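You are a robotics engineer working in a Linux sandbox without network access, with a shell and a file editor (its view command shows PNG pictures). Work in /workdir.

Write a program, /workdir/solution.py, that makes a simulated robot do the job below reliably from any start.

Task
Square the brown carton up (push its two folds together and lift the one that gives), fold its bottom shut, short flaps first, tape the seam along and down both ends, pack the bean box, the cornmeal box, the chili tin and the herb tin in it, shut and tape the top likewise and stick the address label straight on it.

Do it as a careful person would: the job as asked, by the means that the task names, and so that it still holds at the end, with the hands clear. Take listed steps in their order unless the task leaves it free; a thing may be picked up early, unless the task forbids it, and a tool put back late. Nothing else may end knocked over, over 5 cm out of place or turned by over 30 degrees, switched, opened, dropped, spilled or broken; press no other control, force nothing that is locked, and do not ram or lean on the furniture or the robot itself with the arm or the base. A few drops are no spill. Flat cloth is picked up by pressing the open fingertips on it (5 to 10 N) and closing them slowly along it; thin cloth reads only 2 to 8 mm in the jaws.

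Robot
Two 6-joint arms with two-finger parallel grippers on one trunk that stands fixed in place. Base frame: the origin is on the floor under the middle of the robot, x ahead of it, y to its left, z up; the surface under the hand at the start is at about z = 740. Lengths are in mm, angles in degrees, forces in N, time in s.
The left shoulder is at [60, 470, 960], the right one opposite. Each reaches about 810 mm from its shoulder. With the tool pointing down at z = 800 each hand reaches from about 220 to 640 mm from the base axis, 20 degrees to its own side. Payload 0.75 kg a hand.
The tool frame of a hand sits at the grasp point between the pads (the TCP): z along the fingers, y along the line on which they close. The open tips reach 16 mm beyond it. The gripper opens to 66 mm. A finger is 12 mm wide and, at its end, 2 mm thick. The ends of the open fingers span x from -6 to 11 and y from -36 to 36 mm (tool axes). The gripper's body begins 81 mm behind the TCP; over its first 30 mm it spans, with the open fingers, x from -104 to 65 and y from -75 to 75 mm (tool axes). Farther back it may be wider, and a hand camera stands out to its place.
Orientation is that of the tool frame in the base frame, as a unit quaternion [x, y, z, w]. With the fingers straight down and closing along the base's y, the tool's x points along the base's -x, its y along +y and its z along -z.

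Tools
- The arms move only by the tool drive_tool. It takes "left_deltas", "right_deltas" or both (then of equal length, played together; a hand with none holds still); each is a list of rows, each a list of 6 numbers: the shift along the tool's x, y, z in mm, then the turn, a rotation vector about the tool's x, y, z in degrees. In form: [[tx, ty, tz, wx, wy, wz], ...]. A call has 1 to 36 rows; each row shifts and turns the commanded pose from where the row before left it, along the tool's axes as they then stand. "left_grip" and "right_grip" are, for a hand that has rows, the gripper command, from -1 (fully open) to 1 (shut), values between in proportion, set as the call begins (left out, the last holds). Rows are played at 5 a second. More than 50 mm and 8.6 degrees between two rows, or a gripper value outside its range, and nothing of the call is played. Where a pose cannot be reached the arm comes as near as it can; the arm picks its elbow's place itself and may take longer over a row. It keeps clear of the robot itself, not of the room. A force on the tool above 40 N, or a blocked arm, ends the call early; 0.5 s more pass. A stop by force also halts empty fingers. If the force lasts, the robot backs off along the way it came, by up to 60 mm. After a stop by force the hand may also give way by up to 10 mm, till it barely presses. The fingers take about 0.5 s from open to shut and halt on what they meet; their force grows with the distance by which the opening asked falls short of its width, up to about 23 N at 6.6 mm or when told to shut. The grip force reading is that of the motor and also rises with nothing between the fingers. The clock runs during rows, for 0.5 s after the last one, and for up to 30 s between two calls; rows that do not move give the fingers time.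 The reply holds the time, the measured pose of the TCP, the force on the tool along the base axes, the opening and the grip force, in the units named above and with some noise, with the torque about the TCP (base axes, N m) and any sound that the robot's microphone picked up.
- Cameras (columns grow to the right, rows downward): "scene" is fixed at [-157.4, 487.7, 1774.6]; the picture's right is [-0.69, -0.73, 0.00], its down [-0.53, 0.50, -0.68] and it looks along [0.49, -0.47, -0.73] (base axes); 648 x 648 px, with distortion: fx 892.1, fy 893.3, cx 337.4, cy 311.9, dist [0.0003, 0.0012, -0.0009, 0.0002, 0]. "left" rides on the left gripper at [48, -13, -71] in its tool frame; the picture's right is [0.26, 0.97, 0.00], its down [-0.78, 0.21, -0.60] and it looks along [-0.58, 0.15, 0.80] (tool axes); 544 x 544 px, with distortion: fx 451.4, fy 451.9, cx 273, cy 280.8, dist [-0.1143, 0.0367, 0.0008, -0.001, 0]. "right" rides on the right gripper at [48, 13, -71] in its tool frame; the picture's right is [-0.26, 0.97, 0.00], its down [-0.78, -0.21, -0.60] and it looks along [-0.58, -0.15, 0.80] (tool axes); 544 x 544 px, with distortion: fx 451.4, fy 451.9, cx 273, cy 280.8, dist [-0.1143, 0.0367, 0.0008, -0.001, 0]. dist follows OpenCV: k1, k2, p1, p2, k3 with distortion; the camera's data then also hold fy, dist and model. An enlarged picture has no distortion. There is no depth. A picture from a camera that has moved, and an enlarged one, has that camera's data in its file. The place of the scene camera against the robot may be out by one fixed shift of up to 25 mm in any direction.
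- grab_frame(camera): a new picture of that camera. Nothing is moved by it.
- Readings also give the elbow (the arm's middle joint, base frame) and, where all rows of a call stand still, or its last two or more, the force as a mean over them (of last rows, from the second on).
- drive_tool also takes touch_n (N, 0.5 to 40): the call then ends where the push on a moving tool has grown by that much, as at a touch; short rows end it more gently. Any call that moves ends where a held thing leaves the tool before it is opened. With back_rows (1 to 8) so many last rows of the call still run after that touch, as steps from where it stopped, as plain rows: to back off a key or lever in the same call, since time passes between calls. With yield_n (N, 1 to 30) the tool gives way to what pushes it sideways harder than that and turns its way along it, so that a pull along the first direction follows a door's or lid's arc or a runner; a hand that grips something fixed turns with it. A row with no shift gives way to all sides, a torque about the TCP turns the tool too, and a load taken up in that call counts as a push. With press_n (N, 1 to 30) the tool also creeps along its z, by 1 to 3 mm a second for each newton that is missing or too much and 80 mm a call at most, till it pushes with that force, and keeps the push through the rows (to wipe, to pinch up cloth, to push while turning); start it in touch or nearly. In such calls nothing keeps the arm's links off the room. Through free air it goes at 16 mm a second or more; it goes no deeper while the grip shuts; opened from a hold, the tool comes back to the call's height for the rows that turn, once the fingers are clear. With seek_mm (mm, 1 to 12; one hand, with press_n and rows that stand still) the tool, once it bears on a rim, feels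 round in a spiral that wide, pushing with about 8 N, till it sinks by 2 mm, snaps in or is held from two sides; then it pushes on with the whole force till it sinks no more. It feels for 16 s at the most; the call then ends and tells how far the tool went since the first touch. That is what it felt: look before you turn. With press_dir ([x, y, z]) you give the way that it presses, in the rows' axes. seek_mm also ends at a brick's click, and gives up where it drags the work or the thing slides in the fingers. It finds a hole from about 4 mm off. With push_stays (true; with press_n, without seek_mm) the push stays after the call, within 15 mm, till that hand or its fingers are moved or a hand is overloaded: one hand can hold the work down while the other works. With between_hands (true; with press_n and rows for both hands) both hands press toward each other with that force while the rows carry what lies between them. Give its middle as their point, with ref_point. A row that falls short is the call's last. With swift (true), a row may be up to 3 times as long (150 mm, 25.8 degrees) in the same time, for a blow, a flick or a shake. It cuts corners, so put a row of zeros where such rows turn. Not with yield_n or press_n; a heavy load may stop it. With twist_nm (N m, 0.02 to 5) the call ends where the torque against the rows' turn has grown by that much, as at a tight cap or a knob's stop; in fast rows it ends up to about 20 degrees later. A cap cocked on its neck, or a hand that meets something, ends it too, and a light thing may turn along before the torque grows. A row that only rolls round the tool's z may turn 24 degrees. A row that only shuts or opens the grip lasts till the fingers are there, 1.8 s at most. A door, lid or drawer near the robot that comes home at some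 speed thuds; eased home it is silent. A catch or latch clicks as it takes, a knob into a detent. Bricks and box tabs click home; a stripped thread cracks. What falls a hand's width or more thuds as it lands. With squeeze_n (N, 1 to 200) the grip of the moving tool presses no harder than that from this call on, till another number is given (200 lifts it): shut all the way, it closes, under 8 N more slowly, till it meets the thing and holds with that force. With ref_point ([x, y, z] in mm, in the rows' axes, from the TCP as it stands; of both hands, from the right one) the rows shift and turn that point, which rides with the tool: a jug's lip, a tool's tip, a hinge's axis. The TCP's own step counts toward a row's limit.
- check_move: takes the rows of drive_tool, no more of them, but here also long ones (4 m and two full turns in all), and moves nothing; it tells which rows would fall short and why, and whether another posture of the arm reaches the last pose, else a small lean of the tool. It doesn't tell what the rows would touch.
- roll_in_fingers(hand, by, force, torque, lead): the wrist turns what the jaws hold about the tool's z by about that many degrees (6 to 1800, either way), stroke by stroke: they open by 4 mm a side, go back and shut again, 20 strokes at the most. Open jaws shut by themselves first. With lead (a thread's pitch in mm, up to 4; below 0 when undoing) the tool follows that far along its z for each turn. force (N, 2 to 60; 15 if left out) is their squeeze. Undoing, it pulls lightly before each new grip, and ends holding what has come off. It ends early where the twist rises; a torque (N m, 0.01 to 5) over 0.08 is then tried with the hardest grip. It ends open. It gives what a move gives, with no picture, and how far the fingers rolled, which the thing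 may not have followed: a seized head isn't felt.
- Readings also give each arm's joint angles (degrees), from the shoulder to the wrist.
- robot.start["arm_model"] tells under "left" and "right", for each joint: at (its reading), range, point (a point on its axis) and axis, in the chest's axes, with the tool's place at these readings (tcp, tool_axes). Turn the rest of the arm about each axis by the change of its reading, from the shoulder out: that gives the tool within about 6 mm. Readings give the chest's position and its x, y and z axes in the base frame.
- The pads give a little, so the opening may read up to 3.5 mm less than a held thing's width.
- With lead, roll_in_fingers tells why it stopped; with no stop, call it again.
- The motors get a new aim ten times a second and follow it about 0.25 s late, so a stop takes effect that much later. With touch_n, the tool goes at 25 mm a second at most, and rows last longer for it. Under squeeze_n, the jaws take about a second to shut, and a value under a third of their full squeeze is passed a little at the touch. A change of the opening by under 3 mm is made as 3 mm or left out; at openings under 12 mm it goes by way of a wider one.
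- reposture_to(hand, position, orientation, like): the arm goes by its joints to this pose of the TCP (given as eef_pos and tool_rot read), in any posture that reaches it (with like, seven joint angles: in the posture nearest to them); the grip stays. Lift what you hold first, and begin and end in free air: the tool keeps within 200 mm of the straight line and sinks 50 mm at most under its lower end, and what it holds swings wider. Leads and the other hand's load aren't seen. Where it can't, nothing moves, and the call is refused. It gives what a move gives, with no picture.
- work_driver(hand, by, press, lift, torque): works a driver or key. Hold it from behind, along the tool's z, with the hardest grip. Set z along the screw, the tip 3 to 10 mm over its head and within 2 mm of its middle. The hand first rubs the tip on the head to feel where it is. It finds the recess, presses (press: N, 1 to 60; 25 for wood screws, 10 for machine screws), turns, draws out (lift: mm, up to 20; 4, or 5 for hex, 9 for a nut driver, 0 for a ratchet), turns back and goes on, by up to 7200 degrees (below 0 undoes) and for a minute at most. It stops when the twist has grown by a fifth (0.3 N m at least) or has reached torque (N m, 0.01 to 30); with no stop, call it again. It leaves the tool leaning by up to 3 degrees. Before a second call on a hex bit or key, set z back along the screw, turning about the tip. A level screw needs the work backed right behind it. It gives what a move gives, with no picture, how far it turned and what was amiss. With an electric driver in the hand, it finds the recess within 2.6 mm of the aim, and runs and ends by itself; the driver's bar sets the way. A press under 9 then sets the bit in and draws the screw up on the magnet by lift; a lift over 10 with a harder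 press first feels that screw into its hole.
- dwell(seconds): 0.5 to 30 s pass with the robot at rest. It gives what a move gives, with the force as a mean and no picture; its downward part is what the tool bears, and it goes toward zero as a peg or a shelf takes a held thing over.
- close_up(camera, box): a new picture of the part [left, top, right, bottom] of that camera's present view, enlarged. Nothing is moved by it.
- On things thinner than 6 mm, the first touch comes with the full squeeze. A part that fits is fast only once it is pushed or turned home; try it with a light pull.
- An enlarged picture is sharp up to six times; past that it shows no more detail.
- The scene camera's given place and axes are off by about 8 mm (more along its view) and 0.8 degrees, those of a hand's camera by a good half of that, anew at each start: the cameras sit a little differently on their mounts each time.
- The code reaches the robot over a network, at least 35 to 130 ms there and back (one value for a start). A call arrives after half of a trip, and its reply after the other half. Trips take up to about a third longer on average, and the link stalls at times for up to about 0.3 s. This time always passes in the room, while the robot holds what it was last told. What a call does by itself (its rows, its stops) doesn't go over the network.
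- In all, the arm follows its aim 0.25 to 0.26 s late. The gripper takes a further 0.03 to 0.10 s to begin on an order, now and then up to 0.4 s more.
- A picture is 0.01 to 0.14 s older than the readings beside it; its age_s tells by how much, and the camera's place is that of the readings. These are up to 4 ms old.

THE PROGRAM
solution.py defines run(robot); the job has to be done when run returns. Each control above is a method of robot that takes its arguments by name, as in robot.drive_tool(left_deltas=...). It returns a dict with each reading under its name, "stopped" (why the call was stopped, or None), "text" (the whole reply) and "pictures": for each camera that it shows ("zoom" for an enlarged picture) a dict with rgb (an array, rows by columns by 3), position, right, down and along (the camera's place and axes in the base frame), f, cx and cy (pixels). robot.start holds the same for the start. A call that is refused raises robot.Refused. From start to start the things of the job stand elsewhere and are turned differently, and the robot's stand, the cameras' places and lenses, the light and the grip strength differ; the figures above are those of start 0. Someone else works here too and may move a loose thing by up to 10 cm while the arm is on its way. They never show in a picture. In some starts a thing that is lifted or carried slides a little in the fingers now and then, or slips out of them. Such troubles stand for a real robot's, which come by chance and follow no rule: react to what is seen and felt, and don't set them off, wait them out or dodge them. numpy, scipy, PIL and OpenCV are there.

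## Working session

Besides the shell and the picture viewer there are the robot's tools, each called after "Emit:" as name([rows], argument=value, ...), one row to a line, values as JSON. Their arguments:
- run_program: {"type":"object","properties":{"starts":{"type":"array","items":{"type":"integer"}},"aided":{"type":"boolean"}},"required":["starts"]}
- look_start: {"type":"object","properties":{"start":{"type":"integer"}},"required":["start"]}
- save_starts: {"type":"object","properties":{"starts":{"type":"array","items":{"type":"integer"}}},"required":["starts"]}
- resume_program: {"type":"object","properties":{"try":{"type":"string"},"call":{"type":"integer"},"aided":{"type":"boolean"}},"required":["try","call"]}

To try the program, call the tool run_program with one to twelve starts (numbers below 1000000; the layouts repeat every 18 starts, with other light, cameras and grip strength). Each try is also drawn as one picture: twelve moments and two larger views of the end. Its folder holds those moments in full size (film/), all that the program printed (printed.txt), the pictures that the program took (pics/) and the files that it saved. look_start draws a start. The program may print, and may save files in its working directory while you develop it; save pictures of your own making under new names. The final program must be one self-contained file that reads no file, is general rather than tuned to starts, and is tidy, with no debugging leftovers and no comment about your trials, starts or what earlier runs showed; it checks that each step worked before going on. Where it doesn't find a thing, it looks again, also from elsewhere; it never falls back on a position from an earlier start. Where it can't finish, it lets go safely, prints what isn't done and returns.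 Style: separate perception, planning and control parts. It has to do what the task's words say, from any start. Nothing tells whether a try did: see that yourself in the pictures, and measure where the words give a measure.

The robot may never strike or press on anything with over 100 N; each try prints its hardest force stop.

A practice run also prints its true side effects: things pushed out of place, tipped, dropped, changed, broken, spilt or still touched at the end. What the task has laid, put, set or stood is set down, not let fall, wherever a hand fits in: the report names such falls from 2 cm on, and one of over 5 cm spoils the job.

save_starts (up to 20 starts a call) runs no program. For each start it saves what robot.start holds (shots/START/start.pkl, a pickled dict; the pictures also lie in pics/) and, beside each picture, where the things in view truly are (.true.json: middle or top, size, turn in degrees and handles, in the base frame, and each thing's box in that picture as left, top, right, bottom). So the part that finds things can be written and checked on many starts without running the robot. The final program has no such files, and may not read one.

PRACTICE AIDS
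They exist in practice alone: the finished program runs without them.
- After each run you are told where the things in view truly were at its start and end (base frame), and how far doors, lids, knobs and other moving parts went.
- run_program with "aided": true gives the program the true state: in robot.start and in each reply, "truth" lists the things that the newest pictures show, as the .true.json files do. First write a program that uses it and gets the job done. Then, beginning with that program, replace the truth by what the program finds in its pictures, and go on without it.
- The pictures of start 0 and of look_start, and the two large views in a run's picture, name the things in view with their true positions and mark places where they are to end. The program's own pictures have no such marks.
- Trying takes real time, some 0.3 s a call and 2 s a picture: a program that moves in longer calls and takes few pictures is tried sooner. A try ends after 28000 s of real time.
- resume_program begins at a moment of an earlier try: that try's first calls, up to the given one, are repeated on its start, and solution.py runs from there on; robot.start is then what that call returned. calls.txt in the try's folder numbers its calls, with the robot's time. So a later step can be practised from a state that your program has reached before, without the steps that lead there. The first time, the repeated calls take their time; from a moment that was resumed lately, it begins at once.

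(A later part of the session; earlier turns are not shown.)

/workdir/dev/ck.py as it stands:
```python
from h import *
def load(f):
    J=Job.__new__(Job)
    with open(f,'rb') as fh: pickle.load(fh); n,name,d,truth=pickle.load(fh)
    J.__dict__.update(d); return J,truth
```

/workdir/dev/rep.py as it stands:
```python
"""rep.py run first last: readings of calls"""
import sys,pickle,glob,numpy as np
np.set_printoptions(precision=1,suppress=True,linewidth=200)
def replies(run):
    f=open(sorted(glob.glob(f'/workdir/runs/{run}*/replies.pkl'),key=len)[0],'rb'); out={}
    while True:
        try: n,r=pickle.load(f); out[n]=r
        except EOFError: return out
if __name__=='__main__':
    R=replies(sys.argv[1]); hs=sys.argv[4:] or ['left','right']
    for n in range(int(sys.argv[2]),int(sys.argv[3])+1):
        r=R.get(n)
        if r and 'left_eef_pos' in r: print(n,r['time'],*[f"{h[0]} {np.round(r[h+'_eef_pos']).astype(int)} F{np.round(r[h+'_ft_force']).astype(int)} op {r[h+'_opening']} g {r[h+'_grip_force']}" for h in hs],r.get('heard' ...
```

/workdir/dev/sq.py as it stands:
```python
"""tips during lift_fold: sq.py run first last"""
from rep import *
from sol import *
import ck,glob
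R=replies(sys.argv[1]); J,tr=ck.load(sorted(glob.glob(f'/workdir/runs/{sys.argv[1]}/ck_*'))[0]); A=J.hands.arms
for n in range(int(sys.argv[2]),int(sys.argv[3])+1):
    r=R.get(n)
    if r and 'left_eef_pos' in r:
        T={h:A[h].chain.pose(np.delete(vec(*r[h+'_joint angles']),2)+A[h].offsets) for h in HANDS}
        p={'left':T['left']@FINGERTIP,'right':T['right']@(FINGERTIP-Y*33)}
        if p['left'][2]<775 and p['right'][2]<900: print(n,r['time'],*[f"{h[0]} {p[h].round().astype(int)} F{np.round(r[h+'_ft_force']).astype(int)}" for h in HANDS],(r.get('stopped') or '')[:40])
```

```bash
cd /workdir && sed -n '/before 02square/,$p' runs/104_start30/log.txt | grep -v "find\|STOP" | cut -c1-130 | head -32; ./py dev/sq.py 104_start30 127 240 | head -24; ./py dev/sq.py 104_start34 100 190 | head -8
```

```text
== CK 127 before 02square t=236.2
   fit [ 449.2 -227.2  -38.6] +- [0.5 0.6 0.2] 0.67
   fit [ 403.5 -178.5  -22.8] +- [0.5 0.6 0.2] 0.69
   fit [ 399.  -174.9  -21. ] +- [0.5 0.5 0.2] 0.63
   fit [ 395.9 -174.6  -20.4] +- [0.5 0.6 0.3] 0.56
   fit [ 382.7 -171.3   -5. ] +- [0.4 0.5 0.2] 0.72
   fit [ 396.6 -169.5   -9.5] +- [0.4 0.5 0.2] 0.71
  RETRY 174 stopped in row 19 (left hand): the arm was blocked; the commanded pose is now the measured one ['square:1795', 'lift_f
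   carton [395.0, -171.0, 742.0] -100.0 0 in [352.0, -164.0, 819.0] kb=0 kt=0 kw=178 fb=0 ft=0 lb=0 lt=0 lw=2 rb=-0 rt=-0 rw=2
   est [ 396.6 -169.5  740. ] -99.5
   fit [ 392.5 -168.1   -5.6    1. ] +- [0.7 0.9 0.4 0.6] 0.45
   fit [ 391.7 -170.4   -5.7    0.8] +- [0.4 0.6 0.2 0.5] 0.64
   fit [ 390.9 -170.9   -5.8] +- [0.3 0.5 0.2] 0.8
  RETRY 196 stopped in row 20 (left hand): the arm was blocked; the commanded pose is now the measured one ['square:1795', 'lift_f
   carton [388.0, -171.0, 746.0] -96.0 2 in [344.0, -164.0, 822.0] kb=0 kt=0 kw=176 fb=0 ft=0 lb=-0 lt=0 lw=4 rb=-0 rt=-0 rw=2
   est [ 390.9 -170.9  740. ] -95.8
   fit [ 404.  -170.6   -8.3    3.2] +- [0.7 1.6 0.4 1.4] 0.25
   fit [ 360.7 -172.9    2.9    0.6] +- [0.4 0.5 0.2 0.4] 0.66
   fit [ 359.2 -173.1    3. ] +- [0.4 0.5 0.2] 0.79
   fit [ 395.2 -168.3  -11.1] +- [0.4 0.5 0.2] 0.67
   fit [ 384.  -169.9   -4.3] +- [0.4 0.6 0.2] 0.7
   fit [ 397.7 -170.1   -9.4] +- [0.4 0.5 0.2] 0.68
  RETRY 238 stopped in row 19 (left hand): the arm was blocked; the commanded pose is now the measured one ['square:1795', 'lift_f
   carton [398.0, -171.0, 742.0] -99.0 0 in [354.0, -164.0, 818.0] kb=-0 kt=0 kw=178 fb=0 ft=0 lb=0 lt=-0 lw=2 rb=0 rt=-0 rw=2
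   est [ 397.7 -170.1  740. ] -99.4
   fit [ 374.2 -173.9    0.8    1. ] +- [0.7 0.9 0.5 0.6] 0.42
   fit [ 373.7 -176.7    1.     0.9] +- [0.4 0.5 0.2 0.5] 0.66
   fit [ 372.4 -176.8    1.1] +- [0.5 0.5 0.2] 0.72
   fit [ 400.1 -170.    -8.4] +- [0.5 0.6 0.2] 0.65
   fit [ 375.4 -205.4    3.1    1.5] +- [0.7 0.7 0.4 0.6] 0.86
   fit [ 374.5 -206.7    2.9] +- [0.3 0.5 0.2] 0.79
   fit [ 402.7 -171.8   -6.4] +- [0.5 0.7 0.2] 0.63
169 311.2 l [418 -49 750] F[-6  5  2] r [ 351 -434  756] F[1 0 2] 
170 312.7 l [417 -48 740] F[-3  3  2] r [ 350 -433  749] F[-1  0  2] 
171 313.7 l [417 -48 740] F[-2  2  1] r [ 354 -433  750] F[-2  0  0] 
172 314.7 l [417 -48 740] F[-2  1  1] r [ 354 -433  750] F[2 1 0] 
173 315.7 l [417 -49 741] F[-1  1  2] r [ 351 -434  749] F[ 2  1 -2] 
174 320.1 l [411 -59 741] F[ 0 -1  0] r [ 356 -426  757] F[-2  0  2] stopped in row 19 (left hand): the arm w
176 322.8 l [411 -58 740] F[-2  2  1] r [ 357 -424  870] F[ 0  2 -3] 
193 351.0 l [404 -49 749] F[-3  5  1] r [ 364 -436  756] F[0 1 2] 
194 352.6 l [404 -50 740] F[-4  3  6] r [ 363 -436  750] F[ 0 -1  1] 
195 353.6 l [403 -50 740] F[-3  4  4] r [ 364 -437  749] F[ 1  1 -2] 
196 358.2 l [401 -59 741] F[ 2 -3  1] r [ 368 -427  770] F[-1  0  1] stopped in row 20 (left hand): the arm w
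198 360.9 l [400 -59 741] F[-1  2  1] r [ 369 -427  882] F[ 0  0 -3] 
236 424.8 l [421 -51 752] F[-5  5  2] r [ 354 -435  755] F[1 0 1] 
237 426.2 l [421 -51 741] F[0 3 4] r [ 353 -435  749] F[1 0 2] 
238 430.5 l [417 -60 740] F[ 3 -4  2] r [ 358 -426  755] F[-1  0  2] stopped in row 19 (left hand): the arm w
240 433.2 l [416 -59 740] F[-2  2  0] r [ 359 -427  867] F[-1  0 -3] 
129 246.2 l [410  -1 750] F[-3  4  1] r [ 408 -392  755] F[1 0 2] 
130 247.6 l [411  -1 743] F[-3  2  4] r [ 408 -391  749] F[0 0 2] 
131 254.4 l [410 -10 742] F[2 2 5] r [ 410 -344  844] F[-1 -7  1] 
133 257.3 l [412 -83 745] F[-4  8  0] r [ 412 -304  895] F[-2 -2  8] 
134 258.9 l [411 -84 744] F[-2  8  0] r [ 412 -309  894] F[ 0 -3 20] 
```

```bash
cd /workdir; ls; wc -l parts/*.py
```

```text
build
dev
last
parts
pics
py
runs
shots
solution.py
start0
sum
    19 parts/00_head.py
   135 parts/10_geometry.py
   111 parts/20_arm.py
   156 parts/30_things.py
   183 parts/40_views.py
   183 parts/45_finding.py
    80 parts/50_routes.py
   183 parts/55_moves.py
   132 parts/57_choices.py
   203 parts/60_control.py
   213 parts/65_skills.py
   606 parts/70_job.py
    20 parts/80_run.py
  2224 total
```

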